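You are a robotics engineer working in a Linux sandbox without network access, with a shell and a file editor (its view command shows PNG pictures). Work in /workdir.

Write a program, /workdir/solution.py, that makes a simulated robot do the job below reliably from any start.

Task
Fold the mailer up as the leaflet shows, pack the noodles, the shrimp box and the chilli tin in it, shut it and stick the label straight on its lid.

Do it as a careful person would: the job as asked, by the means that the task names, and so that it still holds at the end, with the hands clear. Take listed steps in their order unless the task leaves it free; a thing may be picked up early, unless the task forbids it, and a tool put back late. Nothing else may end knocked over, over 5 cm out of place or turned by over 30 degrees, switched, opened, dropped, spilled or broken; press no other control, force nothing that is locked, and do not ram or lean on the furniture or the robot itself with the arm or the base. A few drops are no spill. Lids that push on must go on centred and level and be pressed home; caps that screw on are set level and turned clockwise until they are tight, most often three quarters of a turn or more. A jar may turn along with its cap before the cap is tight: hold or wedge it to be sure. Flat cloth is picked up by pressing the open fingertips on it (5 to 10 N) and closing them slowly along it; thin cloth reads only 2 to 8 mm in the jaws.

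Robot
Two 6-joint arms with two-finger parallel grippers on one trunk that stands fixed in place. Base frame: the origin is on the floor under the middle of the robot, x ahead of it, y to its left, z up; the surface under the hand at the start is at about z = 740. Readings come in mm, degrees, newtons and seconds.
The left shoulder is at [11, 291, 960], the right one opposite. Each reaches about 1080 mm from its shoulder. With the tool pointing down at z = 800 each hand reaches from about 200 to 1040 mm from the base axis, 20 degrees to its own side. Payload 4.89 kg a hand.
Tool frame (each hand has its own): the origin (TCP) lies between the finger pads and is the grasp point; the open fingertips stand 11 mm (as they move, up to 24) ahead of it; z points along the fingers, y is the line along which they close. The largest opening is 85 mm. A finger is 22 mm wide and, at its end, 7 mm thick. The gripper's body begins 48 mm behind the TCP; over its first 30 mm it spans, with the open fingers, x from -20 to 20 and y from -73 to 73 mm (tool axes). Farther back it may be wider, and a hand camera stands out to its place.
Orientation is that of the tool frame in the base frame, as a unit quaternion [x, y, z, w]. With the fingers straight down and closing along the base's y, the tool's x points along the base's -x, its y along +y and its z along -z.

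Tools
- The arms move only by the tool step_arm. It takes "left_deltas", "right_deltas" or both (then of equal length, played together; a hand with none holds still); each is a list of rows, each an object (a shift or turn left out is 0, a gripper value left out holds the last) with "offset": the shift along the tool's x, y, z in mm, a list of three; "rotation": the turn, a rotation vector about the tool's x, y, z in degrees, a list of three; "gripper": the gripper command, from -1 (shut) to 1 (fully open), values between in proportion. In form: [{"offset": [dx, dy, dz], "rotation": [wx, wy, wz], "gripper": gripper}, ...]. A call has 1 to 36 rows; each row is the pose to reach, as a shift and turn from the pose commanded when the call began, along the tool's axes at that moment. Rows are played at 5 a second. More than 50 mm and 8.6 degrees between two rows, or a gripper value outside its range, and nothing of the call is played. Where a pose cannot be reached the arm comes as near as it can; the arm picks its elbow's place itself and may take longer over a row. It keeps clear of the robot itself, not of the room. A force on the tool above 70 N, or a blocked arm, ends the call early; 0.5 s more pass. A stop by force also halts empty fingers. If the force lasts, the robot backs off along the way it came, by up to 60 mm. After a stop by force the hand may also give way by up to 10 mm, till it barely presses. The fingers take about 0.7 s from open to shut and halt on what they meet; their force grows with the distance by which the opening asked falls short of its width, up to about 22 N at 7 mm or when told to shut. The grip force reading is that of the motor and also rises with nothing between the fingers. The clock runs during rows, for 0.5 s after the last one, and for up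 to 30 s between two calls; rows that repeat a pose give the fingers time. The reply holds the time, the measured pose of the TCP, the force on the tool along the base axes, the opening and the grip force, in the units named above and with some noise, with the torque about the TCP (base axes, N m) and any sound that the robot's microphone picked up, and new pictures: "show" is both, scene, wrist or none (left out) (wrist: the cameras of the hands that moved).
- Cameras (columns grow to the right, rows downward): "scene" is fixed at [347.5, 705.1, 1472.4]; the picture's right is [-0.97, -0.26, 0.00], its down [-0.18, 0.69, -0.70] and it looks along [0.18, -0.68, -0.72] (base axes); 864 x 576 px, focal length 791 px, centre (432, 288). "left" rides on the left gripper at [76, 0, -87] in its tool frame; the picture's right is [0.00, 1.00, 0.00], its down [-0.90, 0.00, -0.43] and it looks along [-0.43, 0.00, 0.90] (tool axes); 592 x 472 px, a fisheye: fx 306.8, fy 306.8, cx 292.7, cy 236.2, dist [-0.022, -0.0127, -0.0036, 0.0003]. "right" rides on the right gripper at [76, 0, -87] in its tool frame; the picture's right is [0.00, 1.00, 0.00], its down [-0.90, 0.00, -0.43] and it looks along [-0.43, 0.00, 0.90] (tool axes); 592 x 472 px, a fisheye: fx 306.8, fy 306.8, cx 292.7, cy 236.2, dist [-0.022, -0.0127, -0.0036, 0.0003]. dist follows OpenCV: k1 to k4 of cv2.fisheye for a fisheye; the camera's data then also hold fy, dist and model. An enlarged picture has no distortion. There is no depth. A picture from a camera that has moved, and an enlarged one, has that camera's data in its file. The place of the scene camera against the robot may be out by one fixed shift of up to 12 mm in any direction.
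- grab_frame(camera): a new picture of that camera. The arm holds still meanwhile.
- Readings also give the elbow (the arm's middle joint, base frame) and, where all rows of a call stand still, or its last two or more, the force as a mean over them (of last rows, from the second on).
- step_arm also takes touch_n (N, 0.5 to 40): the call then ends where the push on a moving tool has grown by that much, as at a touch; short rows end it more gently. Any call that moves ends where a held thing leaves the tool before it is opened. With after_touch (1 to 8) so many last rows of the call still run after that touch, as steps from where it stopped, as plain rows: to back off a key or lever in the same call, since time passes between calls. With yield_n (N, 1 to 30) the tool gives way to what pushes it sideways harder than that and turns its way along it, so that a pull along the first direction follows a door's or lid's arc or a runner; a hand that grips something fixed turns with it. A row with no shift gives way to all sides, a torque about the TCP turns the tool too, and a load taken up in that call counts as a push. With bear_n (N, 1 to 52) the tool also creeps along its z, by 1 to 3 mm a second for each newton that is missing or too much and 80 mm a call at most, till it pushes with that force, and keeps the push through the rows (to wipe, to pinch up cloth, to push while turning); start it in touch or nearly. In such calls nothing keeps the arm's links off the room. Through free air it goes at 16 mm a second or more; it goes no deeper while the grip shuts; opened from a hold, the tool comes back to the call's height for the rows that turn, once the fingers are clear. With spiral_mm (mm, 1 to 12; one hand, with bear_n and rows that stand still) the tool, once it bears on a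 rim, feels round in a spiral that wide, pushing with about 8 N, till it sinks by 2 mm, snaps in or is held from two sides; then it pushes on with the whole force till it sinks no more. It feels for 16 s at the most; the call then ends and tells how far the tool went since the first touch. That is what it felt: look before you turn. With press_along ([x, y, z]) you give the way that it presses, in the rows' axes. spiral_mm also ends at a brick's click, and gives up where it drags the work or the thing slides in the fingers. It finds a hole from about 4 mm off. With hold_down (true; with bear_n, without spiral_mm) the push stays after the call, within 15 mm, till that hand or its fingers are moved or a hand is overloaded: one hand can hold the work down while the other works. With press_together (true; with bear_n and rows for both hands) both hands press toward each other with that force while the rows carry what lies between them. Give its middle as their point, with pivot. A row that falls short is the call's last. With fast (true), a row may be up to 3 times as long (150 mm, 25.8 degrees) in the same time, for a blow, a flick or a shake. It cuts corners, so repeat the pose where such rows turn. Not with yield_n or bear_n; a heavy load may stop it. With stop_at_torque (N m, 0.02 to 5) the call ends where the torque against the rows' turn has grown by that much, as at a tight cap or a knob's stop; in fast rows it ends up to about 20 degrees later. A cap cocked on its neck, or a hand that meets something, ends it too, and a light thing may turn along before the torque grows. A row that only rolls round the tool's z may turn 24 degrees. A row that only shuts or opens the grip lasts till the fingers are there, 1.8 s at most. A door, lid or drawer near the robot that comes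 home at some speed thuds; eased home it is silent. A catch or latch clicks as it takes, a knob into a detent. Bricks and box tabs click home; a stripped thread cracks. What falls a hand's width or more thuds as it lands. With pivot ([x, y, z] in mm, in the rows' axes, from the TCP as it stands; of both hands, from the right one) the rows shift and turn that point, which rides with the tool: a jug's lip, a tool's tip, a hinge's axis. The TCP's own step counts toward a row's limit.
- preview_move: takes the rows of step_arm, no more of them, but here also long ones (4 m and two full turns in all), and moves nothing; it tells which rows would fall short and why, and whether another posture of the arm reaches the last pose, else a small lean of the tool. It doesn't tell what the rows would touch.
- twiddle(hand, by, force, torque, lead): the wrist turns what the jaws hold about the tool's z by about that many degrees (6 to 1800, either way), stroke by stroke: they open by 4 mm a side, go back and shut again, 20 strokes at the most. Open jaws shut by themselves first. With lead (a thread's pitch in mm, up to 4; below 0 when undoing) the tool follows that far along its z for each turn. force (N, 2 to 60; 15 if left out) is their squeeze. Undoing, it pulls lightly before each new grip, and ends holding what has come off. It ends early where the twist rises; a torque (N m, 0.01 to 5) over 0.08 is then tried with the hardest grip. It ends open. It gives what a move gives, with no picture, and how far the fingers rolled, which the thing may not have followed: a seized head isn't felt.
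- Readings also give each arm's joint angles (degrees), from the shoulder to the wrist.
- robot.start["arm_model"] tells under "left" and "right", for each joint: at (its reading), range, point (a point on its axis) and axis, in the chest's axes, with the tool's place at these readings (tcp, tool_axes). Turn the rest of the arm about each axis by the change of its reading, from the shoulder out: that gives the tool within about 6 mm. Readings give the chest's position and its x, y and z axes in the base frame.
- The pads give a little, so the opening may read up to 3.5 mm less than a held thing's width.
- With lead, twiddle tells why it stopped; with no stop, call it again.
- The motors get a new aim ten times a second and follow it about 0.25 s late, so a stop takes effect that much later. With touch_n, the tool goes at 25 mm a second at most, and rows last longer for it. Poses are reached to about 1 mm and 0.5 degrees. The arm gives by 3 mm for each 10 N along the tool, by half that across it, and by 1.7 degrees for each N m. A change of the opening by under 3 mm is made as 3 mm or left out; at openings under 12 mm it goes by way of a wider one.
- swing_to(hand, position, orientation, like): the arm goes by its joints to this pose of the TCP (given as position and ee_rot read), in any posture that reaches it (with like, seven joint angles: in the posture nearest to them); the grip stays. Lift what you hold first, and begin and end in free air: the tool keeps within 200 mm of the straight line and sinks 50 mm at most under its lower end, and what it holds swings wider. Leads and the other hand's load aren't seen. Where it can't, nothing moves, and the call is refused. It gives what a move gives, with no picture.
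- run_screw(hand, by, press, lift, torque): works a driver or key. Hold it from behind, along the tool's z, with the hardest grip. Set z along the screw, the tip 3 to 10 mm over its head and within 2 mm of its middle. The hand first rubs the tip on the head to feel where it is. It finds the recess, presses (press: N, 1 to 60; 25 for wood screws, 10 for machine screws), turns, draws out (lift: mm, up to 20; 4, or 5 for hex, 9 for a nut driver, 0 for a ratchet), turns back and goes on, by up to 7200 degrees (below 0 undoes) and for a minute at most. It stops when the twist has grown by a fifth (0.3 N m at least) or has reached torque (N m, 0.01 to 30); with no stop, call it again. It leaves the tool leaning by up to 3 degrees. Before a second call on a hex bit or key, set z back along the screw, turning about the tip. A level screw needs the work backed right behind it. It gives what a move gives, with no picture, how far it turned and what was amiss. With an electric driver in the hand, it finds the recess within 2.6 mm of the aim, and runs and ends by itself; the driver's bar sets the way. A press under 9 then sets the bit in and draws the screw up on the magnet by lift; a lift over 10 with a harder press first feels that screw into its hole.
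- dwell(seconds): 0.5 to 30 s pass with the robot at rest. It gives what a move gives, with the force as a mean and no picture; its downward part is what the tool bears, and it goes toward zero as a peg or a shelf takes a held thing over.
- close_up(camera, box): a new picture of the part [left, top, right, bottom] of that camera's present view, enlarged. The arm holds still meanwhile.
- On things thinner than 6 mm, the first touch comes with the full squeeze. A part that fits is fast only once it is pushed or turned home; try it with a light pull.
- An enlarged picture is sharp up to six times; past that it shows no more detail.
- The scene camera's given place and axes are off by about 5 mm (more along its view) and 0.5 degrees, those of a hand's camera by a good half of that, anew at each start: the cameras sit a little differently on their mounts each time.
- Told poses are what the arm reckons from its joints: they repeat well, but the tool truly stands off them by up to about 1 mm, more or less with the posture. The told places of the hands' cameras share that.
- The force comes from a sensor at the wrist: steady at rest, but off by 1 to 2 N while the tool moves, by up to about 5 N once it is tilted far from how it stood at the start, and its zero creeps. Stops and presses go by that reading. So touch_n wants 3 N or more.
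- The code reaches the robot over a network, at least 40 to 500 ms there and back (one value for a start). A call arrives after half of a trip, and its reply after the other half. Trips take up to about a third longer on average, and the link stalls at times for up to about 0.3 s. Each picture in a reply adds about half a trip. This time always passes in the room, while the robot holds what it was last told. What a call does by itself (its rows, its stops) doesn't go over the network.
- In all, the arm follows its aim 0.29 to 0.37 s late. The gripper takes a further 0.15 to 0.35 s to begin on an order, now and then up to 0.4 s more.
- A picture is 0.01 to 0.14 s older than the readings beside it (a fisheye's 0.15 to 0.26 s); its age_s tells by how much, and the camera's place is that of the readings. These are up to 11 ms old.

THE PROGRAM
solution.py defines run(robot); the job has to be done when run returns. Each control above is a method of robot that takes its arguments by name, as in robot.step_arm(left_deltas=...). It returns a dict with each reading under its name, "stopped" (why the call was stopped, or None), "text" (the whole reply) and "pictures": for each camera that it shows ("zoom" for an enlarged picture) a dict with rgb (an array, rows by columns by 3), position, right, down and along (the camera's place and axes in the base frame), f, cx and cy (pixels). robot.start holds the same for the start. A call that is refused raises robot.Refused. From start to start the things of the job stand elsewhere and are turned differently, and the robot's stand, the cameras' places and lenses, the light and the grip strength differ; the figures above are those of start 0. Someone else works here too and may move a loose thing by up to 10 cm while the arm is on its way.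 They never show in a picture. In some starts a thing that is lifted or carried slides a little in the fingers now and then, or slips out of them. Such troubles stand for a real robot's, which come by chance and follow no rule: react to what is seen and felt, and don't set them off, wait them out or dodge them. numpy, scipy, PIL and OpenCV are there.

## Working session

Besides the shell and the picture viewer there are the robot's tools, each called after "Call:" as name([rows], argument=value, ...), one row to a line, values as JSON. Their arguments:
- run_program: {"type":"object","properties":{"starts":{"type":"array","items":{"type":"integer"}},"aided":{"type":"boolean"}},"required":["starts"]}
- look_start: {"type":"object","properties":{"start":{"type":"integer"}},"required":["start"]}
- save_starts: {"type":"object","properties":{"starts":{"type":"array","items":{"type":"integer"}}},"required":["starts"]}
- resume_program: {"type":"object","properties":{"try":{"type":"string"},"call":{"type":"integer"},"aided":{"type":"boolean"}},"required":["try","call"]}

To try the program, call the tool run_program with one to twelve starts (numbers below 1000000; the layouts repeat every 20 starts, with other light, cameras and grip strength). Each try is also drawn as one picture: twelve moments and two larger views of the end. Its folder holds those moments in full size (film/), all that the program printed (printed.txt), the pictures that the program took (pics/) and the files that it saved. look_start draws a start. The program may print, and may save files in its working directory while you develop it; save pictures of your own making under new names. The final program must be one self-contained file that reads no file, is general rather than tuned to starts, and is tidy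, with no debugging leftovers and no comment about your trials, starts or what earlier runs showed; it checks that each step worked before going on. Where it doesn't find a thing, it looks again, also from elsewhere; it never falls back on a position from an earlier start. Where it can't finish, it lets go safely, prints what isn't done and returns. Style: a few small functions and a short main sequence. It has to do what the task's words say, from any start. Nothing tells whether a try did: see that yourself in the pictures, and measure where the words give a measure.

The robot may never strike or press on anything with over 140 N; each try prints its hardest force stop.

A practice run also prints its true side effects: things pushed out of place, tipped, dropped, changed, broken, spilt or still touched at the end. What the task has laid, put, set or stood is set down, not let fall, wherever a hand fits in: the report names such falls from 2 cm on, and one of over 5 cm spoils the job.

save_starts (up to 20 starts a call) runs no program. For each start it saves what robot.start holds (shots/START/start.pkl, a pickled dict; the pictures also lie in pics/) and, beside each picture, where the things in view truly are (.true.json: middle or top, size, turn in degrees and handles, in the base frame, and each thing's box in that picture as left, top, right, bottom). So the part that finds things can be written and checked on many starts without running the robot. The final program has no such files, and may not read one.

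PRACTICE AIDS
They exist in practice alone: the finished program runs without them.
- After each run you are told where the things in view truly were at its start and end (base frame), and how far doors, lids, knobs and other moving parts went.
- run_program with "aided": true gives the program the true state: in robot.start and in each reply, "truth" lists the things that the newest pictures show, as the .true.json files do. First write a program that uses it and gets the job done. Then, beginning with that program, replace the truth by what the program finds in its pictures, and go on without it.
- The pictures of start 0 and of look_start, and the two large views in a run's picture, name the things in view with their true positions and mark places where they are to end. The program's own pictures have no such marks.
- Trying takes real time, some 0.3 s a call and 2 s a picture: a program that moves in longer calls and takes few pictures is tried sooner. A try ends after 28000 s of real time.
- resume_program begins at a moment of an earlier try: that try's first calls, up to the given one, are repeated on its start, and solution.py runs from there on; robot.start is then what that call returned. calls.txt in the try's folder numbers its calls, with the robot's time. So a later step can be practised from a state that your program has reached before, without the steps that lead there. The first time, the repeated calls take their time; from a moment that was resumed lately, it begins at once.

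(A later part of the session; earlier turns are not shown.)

```bash
cd /workdir && ls && cat build.py && wc -l src/*.py
```

```text
__pycache__
build.py
clr.py
common.py
dev.py
ears.py
exp.py
exp_sides.py
kin.py
label.py
lib0.py
lid.py
lid_038.py
mk.sh
model.py
mont.py
pics
runs
shots
side.py
solution.py
src
start0
tmp
vis.py
"build.py final | build.py STEPS [run_dir call] : STEPS is a python expression"
import sys,glob,os
src='\n\n'.join(open(f).read() for f in sorted(glob.glob('/workdir/src/[a-y]_*.py')))
if sys.argv[1]!='final':
    res=None
    if len(sys.argv)>3:
        res=next(r for r in map(eval,open(glob.glob(f'/workdir/runs/{sys.argv[2]}*/states.txt')[0])) if r[0]==int(sys.argv[3]))
    src+='\n\n'+open('/workdir/src/z_dev.py').read()+f'\nSTEPS = {list(eval(sys.argv[1]))}\nRESUME = {res!r}\n'
    if os.path.exists('/workdir/src/zz_extra.py'): src+=open('/workdir/src/zz_extra.py').read()
compile(src,'solution.py','exec'); open('/workdir/solution.py','w').write(src); print(len(src.split('\n')),'lines')
  108 src/a_geometry.py
   69 src/b_mailer.py
  250 src/c_sight.py
  150 src/d_arms.py
   54 src/e_look.py
  230 src/f_tray.py
   61 src/g_pack.py
   90 src/h_lid.py
   71 src/i_label.py
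   60 src/j_main.py
   75 src/z_dev.py
 1218 total
```

```bash
cd /workdir && cat src/a_geometry.py src/b_mailer.py src/d_arms.py
```

```text
"""Fold a mailer, pack three goods in it, shut it and label it.

Lengths are in mm and angles in degrees. The mailer's own frame lies on the table under the
middle of its base, with u toward the lid, v to the left and h up.
"""
import re
from contextlib import suppress
from functools import partial
from itertools import product

import cv2
import numpy as np
from scipy.optimize import least_squares
from scipy.spatial.transform import Rotation

X, Y, Z = np.eye(3)
LEFT, RIGHT = 1, -1
NAME = {LEFT: 'left', RIGHT: 'right'}
TABLE = 740.0


class Failed(Exception):
    """A step did not work."""


# ---------------------------------------------------------------- geometry

def unit(v):
    v = np.asarray(v, float)
    return v / np.linalg.norm(v)


def spin(vector):
    """The rotation matrix of a rotation vector in degrees."""
    return cv2.Rodrigues(np.radians(np.asarray(vector, float)))[0]


def spin_of(R):
    return Rotation.from_matrix(R).as_rotvec(degrees=True)


def pose(p=(0, 0, 0), R=np.eye(3)):
    T = np.eye(4)
    T[:3, :3], T[:3, 3] = R, p
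    return T


def level(x, y, z, yaw):
    return pose((x, y, z), spin(yaw * Z))


def yaw_of(T):
    return np.degrees(np.arctan2(T[1, 0], T[0, 0]))


def inverse(T):
    return pose(-T[:3, 3] @ T[:3, :3], T[:3, :3].T)


def apply(T, points):
    return np.asarray(points, float) @ T[:3, :3].T + T[:3, 3]


def shift(T, d):
    return pose(T[:3, 3] + d, T[:3, :3])


def back(T, d):
    """A hand's pose drawn back along its fingers."""
    return shift(T, -d * T[:3, 2])


def about(point, vector):
    R = spin(vector)
    return pose(point - R @ point, R)


def blend(A, B, s):
    turn = spin(s * spin_of(A[:3, :3].T @ B[:3, :3]))
    return pose(A[:3, 3] + s * (B[:3, 3] - A[:3, 3]), A[:3, :3] @ turn)


def gap(A, B):
    """Distance and angle between two poses."""
    return np.linalg.norm(A[:3, 3] - B[:3, 3]), np.linalg.norm(spin_of(A[:3, :3].T @ B[:3, :3]))


def pointing(fingers, camera):
    """A hand's orientation from the way of its fingers and the side that its camera is on."""
    z = unit(fingers)
    x = unit(camera - z * (camera @ z))
    return np.column_stack([x, np.cross(z, x), z])


def tilted(du, dv, camera):
    """A hand that points down, its wrist leaning by these angles toward u and v."""
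    return pointing([-np.tan(np.radians(du)), -np.tan(np.radians(dv)), -1], camera)


def finger_reach(opening):
    return np.interp(opening, [20, 40, 60, 85], [24, 23, 19, 11])


def tips_at(point, R, opening=0):
    """The pose of a hand whose fingertips are centred on a point."""
    return pose(np.asarray(point, float) - finger_reach(opening) * R[:, 2], R)


# ---------------------------------------------------------------- the mailer

def mirrored(points):
    return points + [(u, -v) for u, v in reversed(points)]


def cut_blank():
    """Each panel's parent, a point of its crease, the way out from there, and its outline."""
    panels = {
        'base': (None, (0, 0), (1, 0), mirrored([(-61.3, 98.2), (61.3, 98.2)])),
        'front wall': ('base', (-61.3, 0), (-1, 0),
                       mirrored([(-61.3, 95), (-134.5, 95), (-134.5, 11), (-127, 8), (-124, 3)])),
        'back wall': ('base', (61.3, 0), (1, 0), mirrored([(61.3, 95), (134.5, 95)])),
        'lid': ('back wall', (134.5, 0), (1, 0), mirrored([(134.5, 87), (254.5, 87)])),
        'flap': ('lid', (254.5, 0), (1, 0),
                 mirrored([(254.5, 83), (300, 83), (312, 79), (319, 70), (321.5, 60)])),
    }
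    ear = [(65, 95), (64.5, 150), (67.5, 152.7), (116.8, 152.7), (130.3, 128), (132.8, 95)]
    wing = [(139, 87), (140.5, 100), (147, 115), (158, 127), (173, 140), (189, 151.4), (225.6, 151.4), (248.8, 87)]
    for s, side in NAME.items():
        for name, parent, v, outline in (
                ('front ear', 'front wall', 95, [(-u, v) for u, v in ear]),
                ('back ear', 'back wall', 95, ear),
                ('wing', 'lid', 87, wing),
                ('outer wall', 'base', 98.2, [(-63, 98.2), (-63, 171.3), (63, 171.3), (63, 98.2)]),
                ('wall top', f'{side} outer wall', 171.3,
                 [(-59.5, 171.3), (-59.5, 178.3), (59.5, 178.3), (59.5, 171.3)]),
                ('inner wall', f'{side} wall top', 178.3,
                 [(-59, 178.3), (-55.5, 250), (55.5, 250), (59, 178.3)])):
            panels[f'{side} {name}'] = (parent, (0, s * v), (0, s), [(u, s * v) for u, v in outline])
    return panels


PANELS = cut_blank()


def placed(name, folds):
    """Carries a panel from the flat blank, with z = 0 in mid card, to the mailer's frame."""
    parent, crease, out, _ = PANELS[name]
    if parent is None:
        return pose(1.5 * Z)
    axis = np.array([out[1], -out[0], 0])
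    return placed(parent, folds) @ about(np.array([*crease, 0]), folds.get(name, 0) * axis)


def frame_of(state):
    return level(state['x'], state['y'], TABLE, state['yaw'])


def tipped(angle):
    """Tips the mailer back about the crease of its back wall."""
    return about(61.3 * X, angle * Y)


def rim_of(outline, pitch=5):
    """Points along an outline and, for each, the way out of it."""
    corners = np.array(outline, float)
    sense = np.sign(cv2.contourArea(np.float32(corners), oriented=True))
    points, outward = [], []
    for a, b in zip(corners, np.roll(corners, -1, 0)):
        n = max(1, round(np.linalg.norm(b - a) / pitch))
        points += [[*(a + (b - a) * (i + 0.5) / n), 0] for i in range(n)]
        outward += [sense * np.cross(unit([*(b - a), 0]), Z)] * n
    return np.array(points), np.array(outward)


RIMS = {name: rim_of(panel[3]) for name, panel in PANELS.items()}


# ---------------------------------------------------------------- moving

DOWN = tilted(0, 0, -X)
CLEAR = TABLE + 325


def lean_and_heading(side, T):
    """A hand's lean, as a rotation vector, and its heading within the range of its wrist."""
    lean = np.cross(-Z, T[:3, 2])
    lean *= np.degrees(np.arctan2(np.linalg.norm(lean), -T[2, 2])) / (np.linalg.norm(lean) + 1e-9)
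    dx, dy, _ = back(T, 242)[:3, 3] - [60, 420 * side, 0]
    arm = np.degrees(np.arctan2(dy, dx) + side * np.arcsin(min(1, 130 / np.hypot(dx, dy))))
    heading = yaw_of(spin(-lean) @ T[:3, :3] @ DOWN)
    return np.array([*lean, arm + (heading - arm + 180) % 360 - 180])


def flights(starts, goals):
    """Straight ways, in equally many steps, on which no wrist winds past its stop."""
    ends = {s: [np.r_[T[:3, 3], lean_and_heading(s, T)] for T in (starts[s], goals[s])] for s in goals}
    n = 1 + int(max(max(np.linalg.norm((b - a)[:3]) / 44, np.linalg.norm((b - a)[3:]) / 7.5)
                    for a, b in ends.values()))
    return {s: [pose(w[:3], spin(w[3:6]) @ spin(w[6] * Z) @ DOWN) for w in np.linspace(a, b, n + 1)[1:]]
            for s, (a, b) in ends.items()}


def subdivided(starts, paths, step):
    """Equally long paths, cut into steps that the arms accept."""
    rows = {s: [] for s in paths}
    for ahead in zip(*paths.values()):
        legs = {s: (rows[s][-1] if rows[s] else starts[s], T) for s, T in zip(paths, ahead)}
        n = 1 + int(0.999 * max(np.max(np.divide(gap(A, B), (step, 8))) for A, B in legs.values()))
        for s, (A, B) in legs.items():
            rows[s] += [blend(A, B, (i + 1) / n) for i in range(n)]
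    return rows


def deltas(start, poses, grip=None):
    jaws = {} if grip is None else {'gripper': float(grip / 42.5 - 1)}
    return [{'offset': D[:3, 3].tolist(), 'rotation': spin_of(D[:3, :3]).tolist(), **jaws}
            for D in inverse(start) @ np.array(poses)]


def raised(T, z):
    return shift(T, max(0, z - T[2, 3]) * Z)


class Arms:
    """The robot, moved by poses in the base frame."""

    def __init__(self, robot):
        self.robot, self.read = robot, dict(robot.start)
        self.goal = {side: self.at(side) for side in NAME}
        self.unsure, self.loads, self.mounts, self.clicks = set(), {}, {}, 0

    def call(self, control, **arguments):
        reply = getattr(self.robot, control)(**arguments)
        self.read.update(reply)
        self.clicks += ''.join(re.findall('heard:.*', reply['text'])).count('click')
        return reply

    def get(self, side, reading):
        return np.array(self.read[f'{NAME[side]}_{reading}'])

    def at(self, side):
        return pose(self.get(side, 'position'), Rotation.from_quat(self.get(side, 'ee_rot')).as_matrix())

    def look(self, side):
        return View(side, self.call('grab_frame', camera=NAME[side])['pictures'][NAME[side]], self.mounts)

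    def reaches(self, side, poses):
        rows = {f'{NAME[side]}_deltas': deltas(self.goal[side], poses)}
        return 'short' not in self.robot.preview_move(**rows)['text']

    def reckon(self, side):
        """Works out what a hand is told to hold, from where it is and how far it gives."""
        T, force = self.at(side), self.get(side, 'contact_force')
        if np.linalg.norm(force) < 3:
            self.unsure.discard(side)
        else:
            T = shift(T, -0.15 * (force + T[:3, 2] * (T[:3, 2] @ force)))
        self.goal[side] = T

    def move(self, paths, step=45, grip=None, rest=0, **options):
        """Takes the hands through lists of poses. Returns whether a touch ended it."""
        paths = {s: [*path, *[path[-1]] * rest] for s, path in paths.items()}
        while all(paths.values()):
            rows = subdivided(self.goal, paths, step)
            reply = self.call('step_arm', **options, **{
                f'{NAME[s]}_deltas': deltas(self.goal[s], rows[s][:36], grip) for s in rows})
            stop, short = reply['stopped'] or '', 'out of reach' in reply['text']
            for side in rows:
                self.goal[side] = rows[side][:36][-1]
                if stop or short or 'bear_n' in options:
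                    self.unsure.add(side)
                if side in self.unsure:
                    self.reckon(side)
            if 'as was asked' in stop:
                return True
            for side in self.loads:
                if 'left the tool' in stop and f'{NAME[side]} hand' in stop:
                    raise Failed(f'the {self.loads.pop(side)} slipped from the fingers')
            if short or stop and 'left the tool' not in stop:
                raise Failed('a place is out of reach' if short else 'a hand met something')
            row = re.search(r'row (\d+)', stop)
            paths = {s: rows[s][max(1, int(row[1]) - 1) if row else 36:] for s in rows}
        return False

    def go(self, side, *poses, **options):
        return self.move({side: poses}, **options)

    def fly(self, goals, **options):
        return self.move(flights(self.goal, goals), **options)

    def travel(self, goals, z=CLEAR, **options):
        """Goes up, over everything that is lower than z, and down again."""
        up = {s: raised(self.goal[s], z) for s in goals}
        across = flights(up, {s: raised(T, z) for s, T in goals.items()})
        self.move({s: [up[s], *across[s], T] for s, T in goals.items()}, **options)

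    def grip(self, side, opening, rest=2):
        self.go(side, self.goal[side], grip=opening, rest=rest)
        return self.get(side, 'grip_width')

    def rise(self, side, height):
        self.go(side, shift(self.goal[side], height * Z))

    def press(self, paths, newtons, **options):
        """Bears down with a force while the hands follow their paths."""
        down = self.goal[min(paths)][:3, :3].T @ -Z
        self.move(paths, bear_n=newtons, press_along=down.tolist(), **options)

    def bear(self, side, newtons, rest=8, **options):
        self.press({side: [self.goal[side]]}, newtons, rest=rest, **options)

    def hold_down(self, side, T, newtons):
        """Lowers a hand onto what it meets at about this pose, and keeps that pressed down."""
        self.go(side, shift(T, 18 * Z))
        if not self.go(side, shift(T, -4 * Z), touch_n=4, step=3):
            raise Failed('there is nothing under the fingers')
        self.bear(side, newtons, hold_down=True)

    def pinch(self, side, T):
        """Slides the open fingers over a card and shuts them on it."""
        self.go(side, T, step=25)
        if not 1.5 < self.grip(side, 0, 3) < 5:
            raise Failed('the card is not between the fingers')

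    def let_go(self, side, opening=30):
        self.grip(side, opening)
        self.go(side, back(self.goal[side], 70))
```

```bash
cd /workdir && cat src/e_look.py src/f_tray.py
```

```text
# ---------------------------------------------------------------- looking around

def watch_pose(box, side):
    return pose((box['x'], box['y'] + side * 170, TABLE + 370), tilted(0, side * 10, side * Y))


def stand_by(arms, box, *sides):
    arms.travel({side: watch_pose(box, side) for side in sides})


def inspect(arms, box, sides, expected=()):
    """Looks at the mailer and notes its place and the folds named, which are expected at these angles."""
    expected = dict(expected)
    views = [arms.look(side) for side in sides]
    box.update(fit_mailer(views, [{**box, **expected}, dict(box)], dict.fromkeys(expected, 10)))
    return frame_of(box)


def spot(name, view):
    return spot_label(view) if name == 'label' else spot_good(name, view)


def find(arms, name, views=()):
    """Finds a thing in pictures at hand, or else by looking over its side of the table."""
    side = LEFT if name == 'label' else RIGHT
    places = [pose((x, side * y, CLEAR), DOWN) for x, y in ((380, 380), (520, 230), (640, 480), (380, 150))]
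    for view in [*(v for v in views if v.side == side), *places]:
        if not isinstance(view, View):
            arms.travel({side: view})
            view = arms.look(side)
        thing = spot(name, view)
        if thing:
            return thing
    raise Failed(f'the {name} is not found')


def survey(arms, box):
    """Finds the flat blank, and on it how the cameras sit on their mounts.

    Returns where the table begins, and the range of y that is free between the goods and the feeder."""
    play = {(side, i): spread for side in NAME for i, spread in enumerate((3, 3, 4, 0.3, 0.3, 0.3))}
    arms.mounts.clear()
    arms.travel({side: pose((480, side * 170, TABLE + 370), DOWN) for side in NAME})
    far = [arms.look(side) for side in NAME]
    blank = fit_mailer(far, [{'x': 500, 'y': 0, 'yaw': 0}], play)
    stand_by(arms, blank, LEFT, RIGHT)
    near = [arms.look(side) for side in NAME]
    blank = fit_mailer(far + near, [blank], play)
    arms.mounts.update({key: blank.pop(key) for key in play})
    box.update(blank)
    feeder = apply(thing_frame(find(arms, 'label', far)), [(-14, -59, 0), (97, -59, 0)])
    goods = max(find(arms, name, far)['y'] for name in GOODS)
    stand_by(arms, box, LEFT, RIGHT)
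    return table_edge(near), goods + 82, feeder[:, 1].min()
# ---------------------------------------------------------------- folding the tray

def behind(name, folds, spot, R, edge=None, clear=0):
    """The pose of a shut hand, turned as R, whose tips lie behind a spot of a panel.

    Where the fingers point away from the panel, they reach round the given point of its edge."""
    P = placed(name, folds)
    normal, fingers, point = P[:3, 2], R[:, 2], apply(P, [*spot, -1.5])
    if edge is not None and fingers @ normal < 0:
        corner = apply(P, [*edge, -1.5])
        along = unit(np.cross(normal, point - corner))
        inward = unit(fingers - (fingers @ along) * along)
        point, normal = corner + np.linalg.norm(point - corner) * inward, np.cross(inward, along)
    x, y, z = np.abs(normal @ R)
    return tips_at(point - (max(11 * x + 6.5 * y, 7 * x + 12.5 * y - 7 * z) + clear) * normal, R)


def hold_mailer(arms, box, side, spot, R, opening, newtons):
    """Holds the mailer down at a spot, while the other hand watches where it really is."""
    tips = tips_at(spot, R, opening)
    arms.travel({side: frame_of(box) @ shift(tips, 70 * Z)}, grip=opening)
    arms.hold_down(side, inspect(arms, box, [-side]) @ tips, newtons)


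def slide_blank(arms, box, x, y):
    """Drags the flat blank, under both hands, to a place where it lies square."""
    tips = {side: tips_at((0, side * 135, 3), tilted(0, side * 10, side * Y)) for side in NAME}
    arms.travel({side: frame_of(box) @ shift(T, 130 * Z) for side, T in tips.items()}, grip=0)
    B, goal = inspect(arms, box, NAME), level(x, y, TABLE, 0)
    for side, T in tips.items():
        arms.hold_down(side, B @ T, 10)
    for _ in range(6):
        way = [blend(B, goal, share) @ inverse(B) for share in np.linspace(0, 1, 5)]
        arms.press({side: [T @ arms.goal[side] for T in way] for side in NAME}, 10, step=8)
        B = inspect(arms, box, NAME)
        if abs(box['x'] - x) < 4 and abs(box['y'] - y) < 8 and abs(box['yaw']) < 2.5:
            return stand_by(arms, box, LEFT, RIGHT)
    raise Failed('the blank does not slide to its place')


def fold_front(arms, box, edge, y):
    """Lets the front wall jut over the table's edge, and folds it from below, well past upright."""
    flat = box.get('front wall', 0) < 30
    if flat:
        slide_blank(arms, box, edge + 110, y)
    hold_mailer(arms, box, LEFT, (48, 20, 3), tilted(20, 0, X), 85, 20)
    if flat and not 100 < box['x'] - edge < 117:
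        raise Failed('the blank has left the edge')

    def pushed(angle):
        return frame_of(box) @ behind('front wall', {'front wall': angle}, (-118, -30), tilted(-18, 0, X),
                                      (-134.5, -30))

    start = 0 if flat else box['front wall'] - 15
    arms.travel({RIGHT: shift(pushed(start), (-8, 0, 30))}, grip=0)
    if arms.go(RIGHT, shift(pushed(start), (-8, 0, -3)), step=4, touch_n=8):
        raise Failed('the fingers do not get under the front wall')
    arms.go(RIGHT, *map(pushed, np.linspace(start, 155, 28)), rest=5)
    arms.go(RIGHT, *map(pushed, range(150, 59, -10)))
    stand_by(arms, box, LEFT, RIGHT)
    inspect(arms, box, NAME, {'front wall': 86, 'left front ear': -17, 'right front ear': -17})
    if box['front wall'] < 72:
        raise Failed('the front wall does not stay up')


def front_grip(side, angle, tilt=30):
    """A hand that pinches the front wall from above, on its own side."""
    P = placed('front wall', {'front wall': angle})
    R = pointing(spin(-side * tilt * P[:3, 2]) @ P[:3, 0], side * Y)
    return tips_at(apply(P, [-107, side * 45, 0]), R)


def kink_back(arms, box):
    """Lifts the base against the back wall, so that the lid will stand off the table."""
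    hold_mailer(arms, box, LEFT, (100, 30, 5), tilted(18, 18, X + Y), 0, 20)
    grip, crease = front_grip(RIGHT, box['front wall'], 0), -61.3 * X

    def lifted(angle):
        return frame_of(box) @ shift(grip, apply(tipped(angle), crease) - crease)

    arms.travel({RIGHT: back(lifted(0), 70)}, grip=36)
    arms.pinch(RIGHT, lifted(0))
    arms.go(RIGHT, *map(lifted, np.linspace(5, 44, 9)), rest=4)
    arms.go(RIGHT, *map(lifted, (38, 34, 30, 26)))
    arms.rise(LEFT, 120)
    arms.go(RIGHT, *map(lifted, range(25, -1, -5)), rest=2)
    arms.let_go(RIGHT)
    stand_by(arms, box, LEFT, RIGHT)
    inspect(arms, box, NAME, {'tip': 13, 'back wall': 13, 'front wall': 82})


def fold_back(arms, box):
    """Raises the lid from its side, then presses the back wall well past upright."""
    if box.get('back wall', 0) < 8:
        kink_back(arms, box)
    hold_mailer(arms, box, RIGHT, (0, -215, 3), tilted(0, -8, -Y), 85, 25)
    box['tip'] = 0
    B = inspect(arms, box, [LEFT], {'back wall': box['back wall']})
    if box['back wall'] < 8:
        raise Failed('the lid still lies flat')

    def pushed(angle, u=117, v=-10, du=26, dv=26):
        return B @ behind('flap', {'back wall': angle}, (u, v), tilted(du, dv, -Y), (u, 83))

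    start = (box['back wall'] - 4, 285, 65, 0, 55)
    arms.travel({LEFT: shift(pushed(*start), 45 * B[:3, 1] + 10 * Z)}, grip=0)
    arms.go(LEFT, pushed(*start), step=20)
    stages = [start, (100, 285, 65, 0, 55), (125, 285, 50, 26, 26), (132, 117, -10, 26, 26)]
    arms.go(LEFT, *(pushed(*w) for a, b, n in zip(stages, stages[1:], (17, 8, 8)) for w in np.linspace(a, b, n)))
    arms.go(LEFT, *map(pushed, range(135, 163, 3)), rest=5)
    arms.go(LEFT, *(pushed(t, du=np.interp(t, [110, 150], [52, 26]), dv=np.interp(t, [110, 150], [33, 26]))
                    for t in range(150, 79, -5)))
    arms.go(LEFT, shift(arms.goal[LEFT], B[:3, :3] @ [60, 40, 80]))
    stand_by(arms, box, LEFT, RIGHT)
    inspect(arms, box, NAME, {'back wall': 88, 'front wall': 80, 'left back ear': -19, 'right back ear': -19})
    if box['back wall'] < 78:
        raise Failed('the back wall does not stay up')


def lead_mailer(arms, box, side, x, y):
    """Takes the mailer by its front wall, holds that upright, and slides it to a place."""
    B = frame_of(box)
    arms.travel({side: back(B @ front_grip(side, box['front wall']), 70)}, grip=36)
    arms.pinch(side, inspect(arms, box, [-side]) @ front_grip(side, box['front wall']))
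    arms.go(side, level(x, y, TABLE - 1, 0) @ front_grip(side, 88), step=20)
    box.update({'x': x, 'y': y, 'yaw': 0, 'front wall': 88})


def fold_ear(arms, box, side, end):
    """Pushes an ear round until it all but lies on its wall; it springs back to a right angle."""
    name, B = f"{NAME[side]} {'back' if end > 0 else 'front'} ear", frame_of(box)

    def pushed(angle, clear=0):
        if end > 0:
            du, dv = np.interp(angle, [0, 20, 70], [12, 8, -20]), np.interp(angle, [55, 100, 130], [52, 20, 8])
        else:
            du, dv = np.interp(angle, [0, 90, 160], [-14, 0, 12]), np.interp(angle, [90, 130], [15, 5])
        folds = {**box, name: angle, 'back wall': box['back wall'] - np.interp(angle, [90, 160], [2, 8])}
        return B @ behind(name, folds, (end * 87, side * 137), tilted(du, side * dv, -X), clear=clear)

    start = pushed(box[name] - 4, 8)
    arms.travel({side: shift(back(start, 90), 30 * Z)}, z=TABLE + 120, grip=0)
    arms.go(side, back(start, 60), start, step=30)
    arms.go(side, *map(pushed, np.linspace(box[name] - 4, 168, 21)), rest=2)
    arms.go(side, *(pushed(angle, (168 - angle) / 10) for angle in range(153, 104, -15)))
    arms.rise(side, 90)
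    box[name] = 88


def side_folds(side, outer, inner=0):
    """The folds of a side, of which the inner wall is rolled over by this angle."""
    return {f'{NAME[side]} {panel}': angle
            for panel, angle in (('outer wall', outer), ('wall top', inner / 2), ('inner wall', inner / 2))}


def under_side(side, angle, tip=0, clear=0):
    """A shut hand under a side that is raised by an angle, while the mailer is tipped back."""
    R = tipped(-tip)[:3, :3] @ tilted(0, side * np.interp(angle, [60, 90], [42, 30]), -X)
    u, v = np.interp(angle, [15, 80], [-36, -10]), np.interp(angle, [0, 60], [220, 226])
    return tipped(tip) @ behind(f'{NAME[side]} inner wall', side_folds(side, angle), (u, side * v), R,
                                (u, side * 251), clear)


def raise_side(arms, B, side):
    """The holding hand tips the mailer, so that the other gets under a side and can raise it."""
    grip, start = inverse(B) @ arms.goal[-side], B @ under_side(side, 0, 30, 5)
    arms.fly({side: shift(back(start, 45), 60 * Z)})
    arms.go(-side, *(B @ tipped(tip) @ grip for tip in range(5, 31, 5)))
    arms.go(side, back(start, 45), start, step=25)
    shares = np.linspace(0, 1, 9)[1:]
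    arms.move({-side: [B @ tipped(30 - 30 * s) @ grip for s in shares],
               side: [B @ under_side(side, 21 * s, 30 - 30 * s) for s in shares]})
    arms.go(side, *(B @ under_side(side, angle) for angle in np.linspace(21, 80, 10)))


def nudge_lid(arms, B, side):
    """Pushes the lid upright by its wing, so that the back ear lies level beside the raised side."""
    def pushed(angle, v=138):
        return B @ behind(f'{NAME[side]} wing', {'back wall': angle}, (205, side * v), tilted(10, side * 50, -X))

    below = B @ under_side(side, 28, 0, 12)
    arms.go(side, *(B @ under_side(side, angle) for angle in (90, 75, 60, 45)), below, back(below, 75),
            pushed(58, 250), pushed(58), *map(pushed, (66, 71, 77, 82, 88, 93, 85, 77)), pushed(77, 250),
            back(below, 75), below, *(B @ under_side(side, angle) for angle in np.linspace(35, 80, 7)))


def roll_side(arms, B, side):
    """Rolls the inner wall over the ears with the open hand, and presses its tabs into their slots."""
    def rolled(angle):
        R = tilted(np.interp(angle, [30, 135], [0, -30]), side * np.interp(angle, [0, 60], [20, 0]), -X)
        P = placed(f'{NAME[side]} inner wall', side_folds(side, 90, angle))
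        point = apply(P, [np.interp(angle, [30, 135], [-5, 5]), side * 230, -1.5])
        corners = np.array([[x, -side * y, 11] for x in (-11, 11) for y in (42.5, 49.5)]) @ R.T
        return B @ pose(point - corners[np.argmax(corners @ P[:3, 2])] * [0, 1, 1] - 11 * R[0, 2] * X, R)

    def astride(v, h):
        return B @ tips_at((22, side * v, h), tilted(-30, 0, -X))

    clicks = arms.clicks
    arms.go(side, rolled(45), step=15)
    arms.grip(side, 85, 1)
    arms.go(side, *map(rolled, range(60, 136, 15)), astride(94.7, 28))
    arms.go(-side, shift(B @ about(-61.3 * X, 4 * Y) @ inverse(B) @ arms.goal[-side], -Z))
    for _ in range(4):
        arms.go(side, astride(94.7, 20))
        arms.grip(side, 26, 1)
        arms.go(side, *(astride(v, h) for v, h in ((99, 24), (102, 28), (105, 32), (105, 35))), step=3, rest=1)
        arms.go(side, astride(95, 35), grip=0, rest=3)
        arms.bear(side, 45, 10)
        arms.go(side, shift(arms.at(side), Z), grip=40, rest=2)
        if arms.clicks > clicks:
            return arms.rise(side, 80)
    raise Failed(f'the {NAME[side]} tabs do not click in')


def fold_side(arms, box, side, x, y):
    """Turns in the ears of one side and locks its double wall over them."""
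    lead_mailer(arms, box, -side, x, y)
    stand_by(arms, box, side)
    B = inspect(arms, box, [side])
    for end in (1, -1):
        fold_ear(arms, box, side, end)
    raise_side(arms, B, side)
    if side_folds(-side, 0).keys().isdisjoint(box):
        nudge_lid(arms, B, side)
    roll_side(arms, B, side)
    arms.let_go(-side)
    stand_by(arms, box, LEFT, RIGHT)
    box.update(side_folds(side, 90, 180))
    inspect(arms, box, NAME, {'back wall': 89, 'front wall': 90})
```

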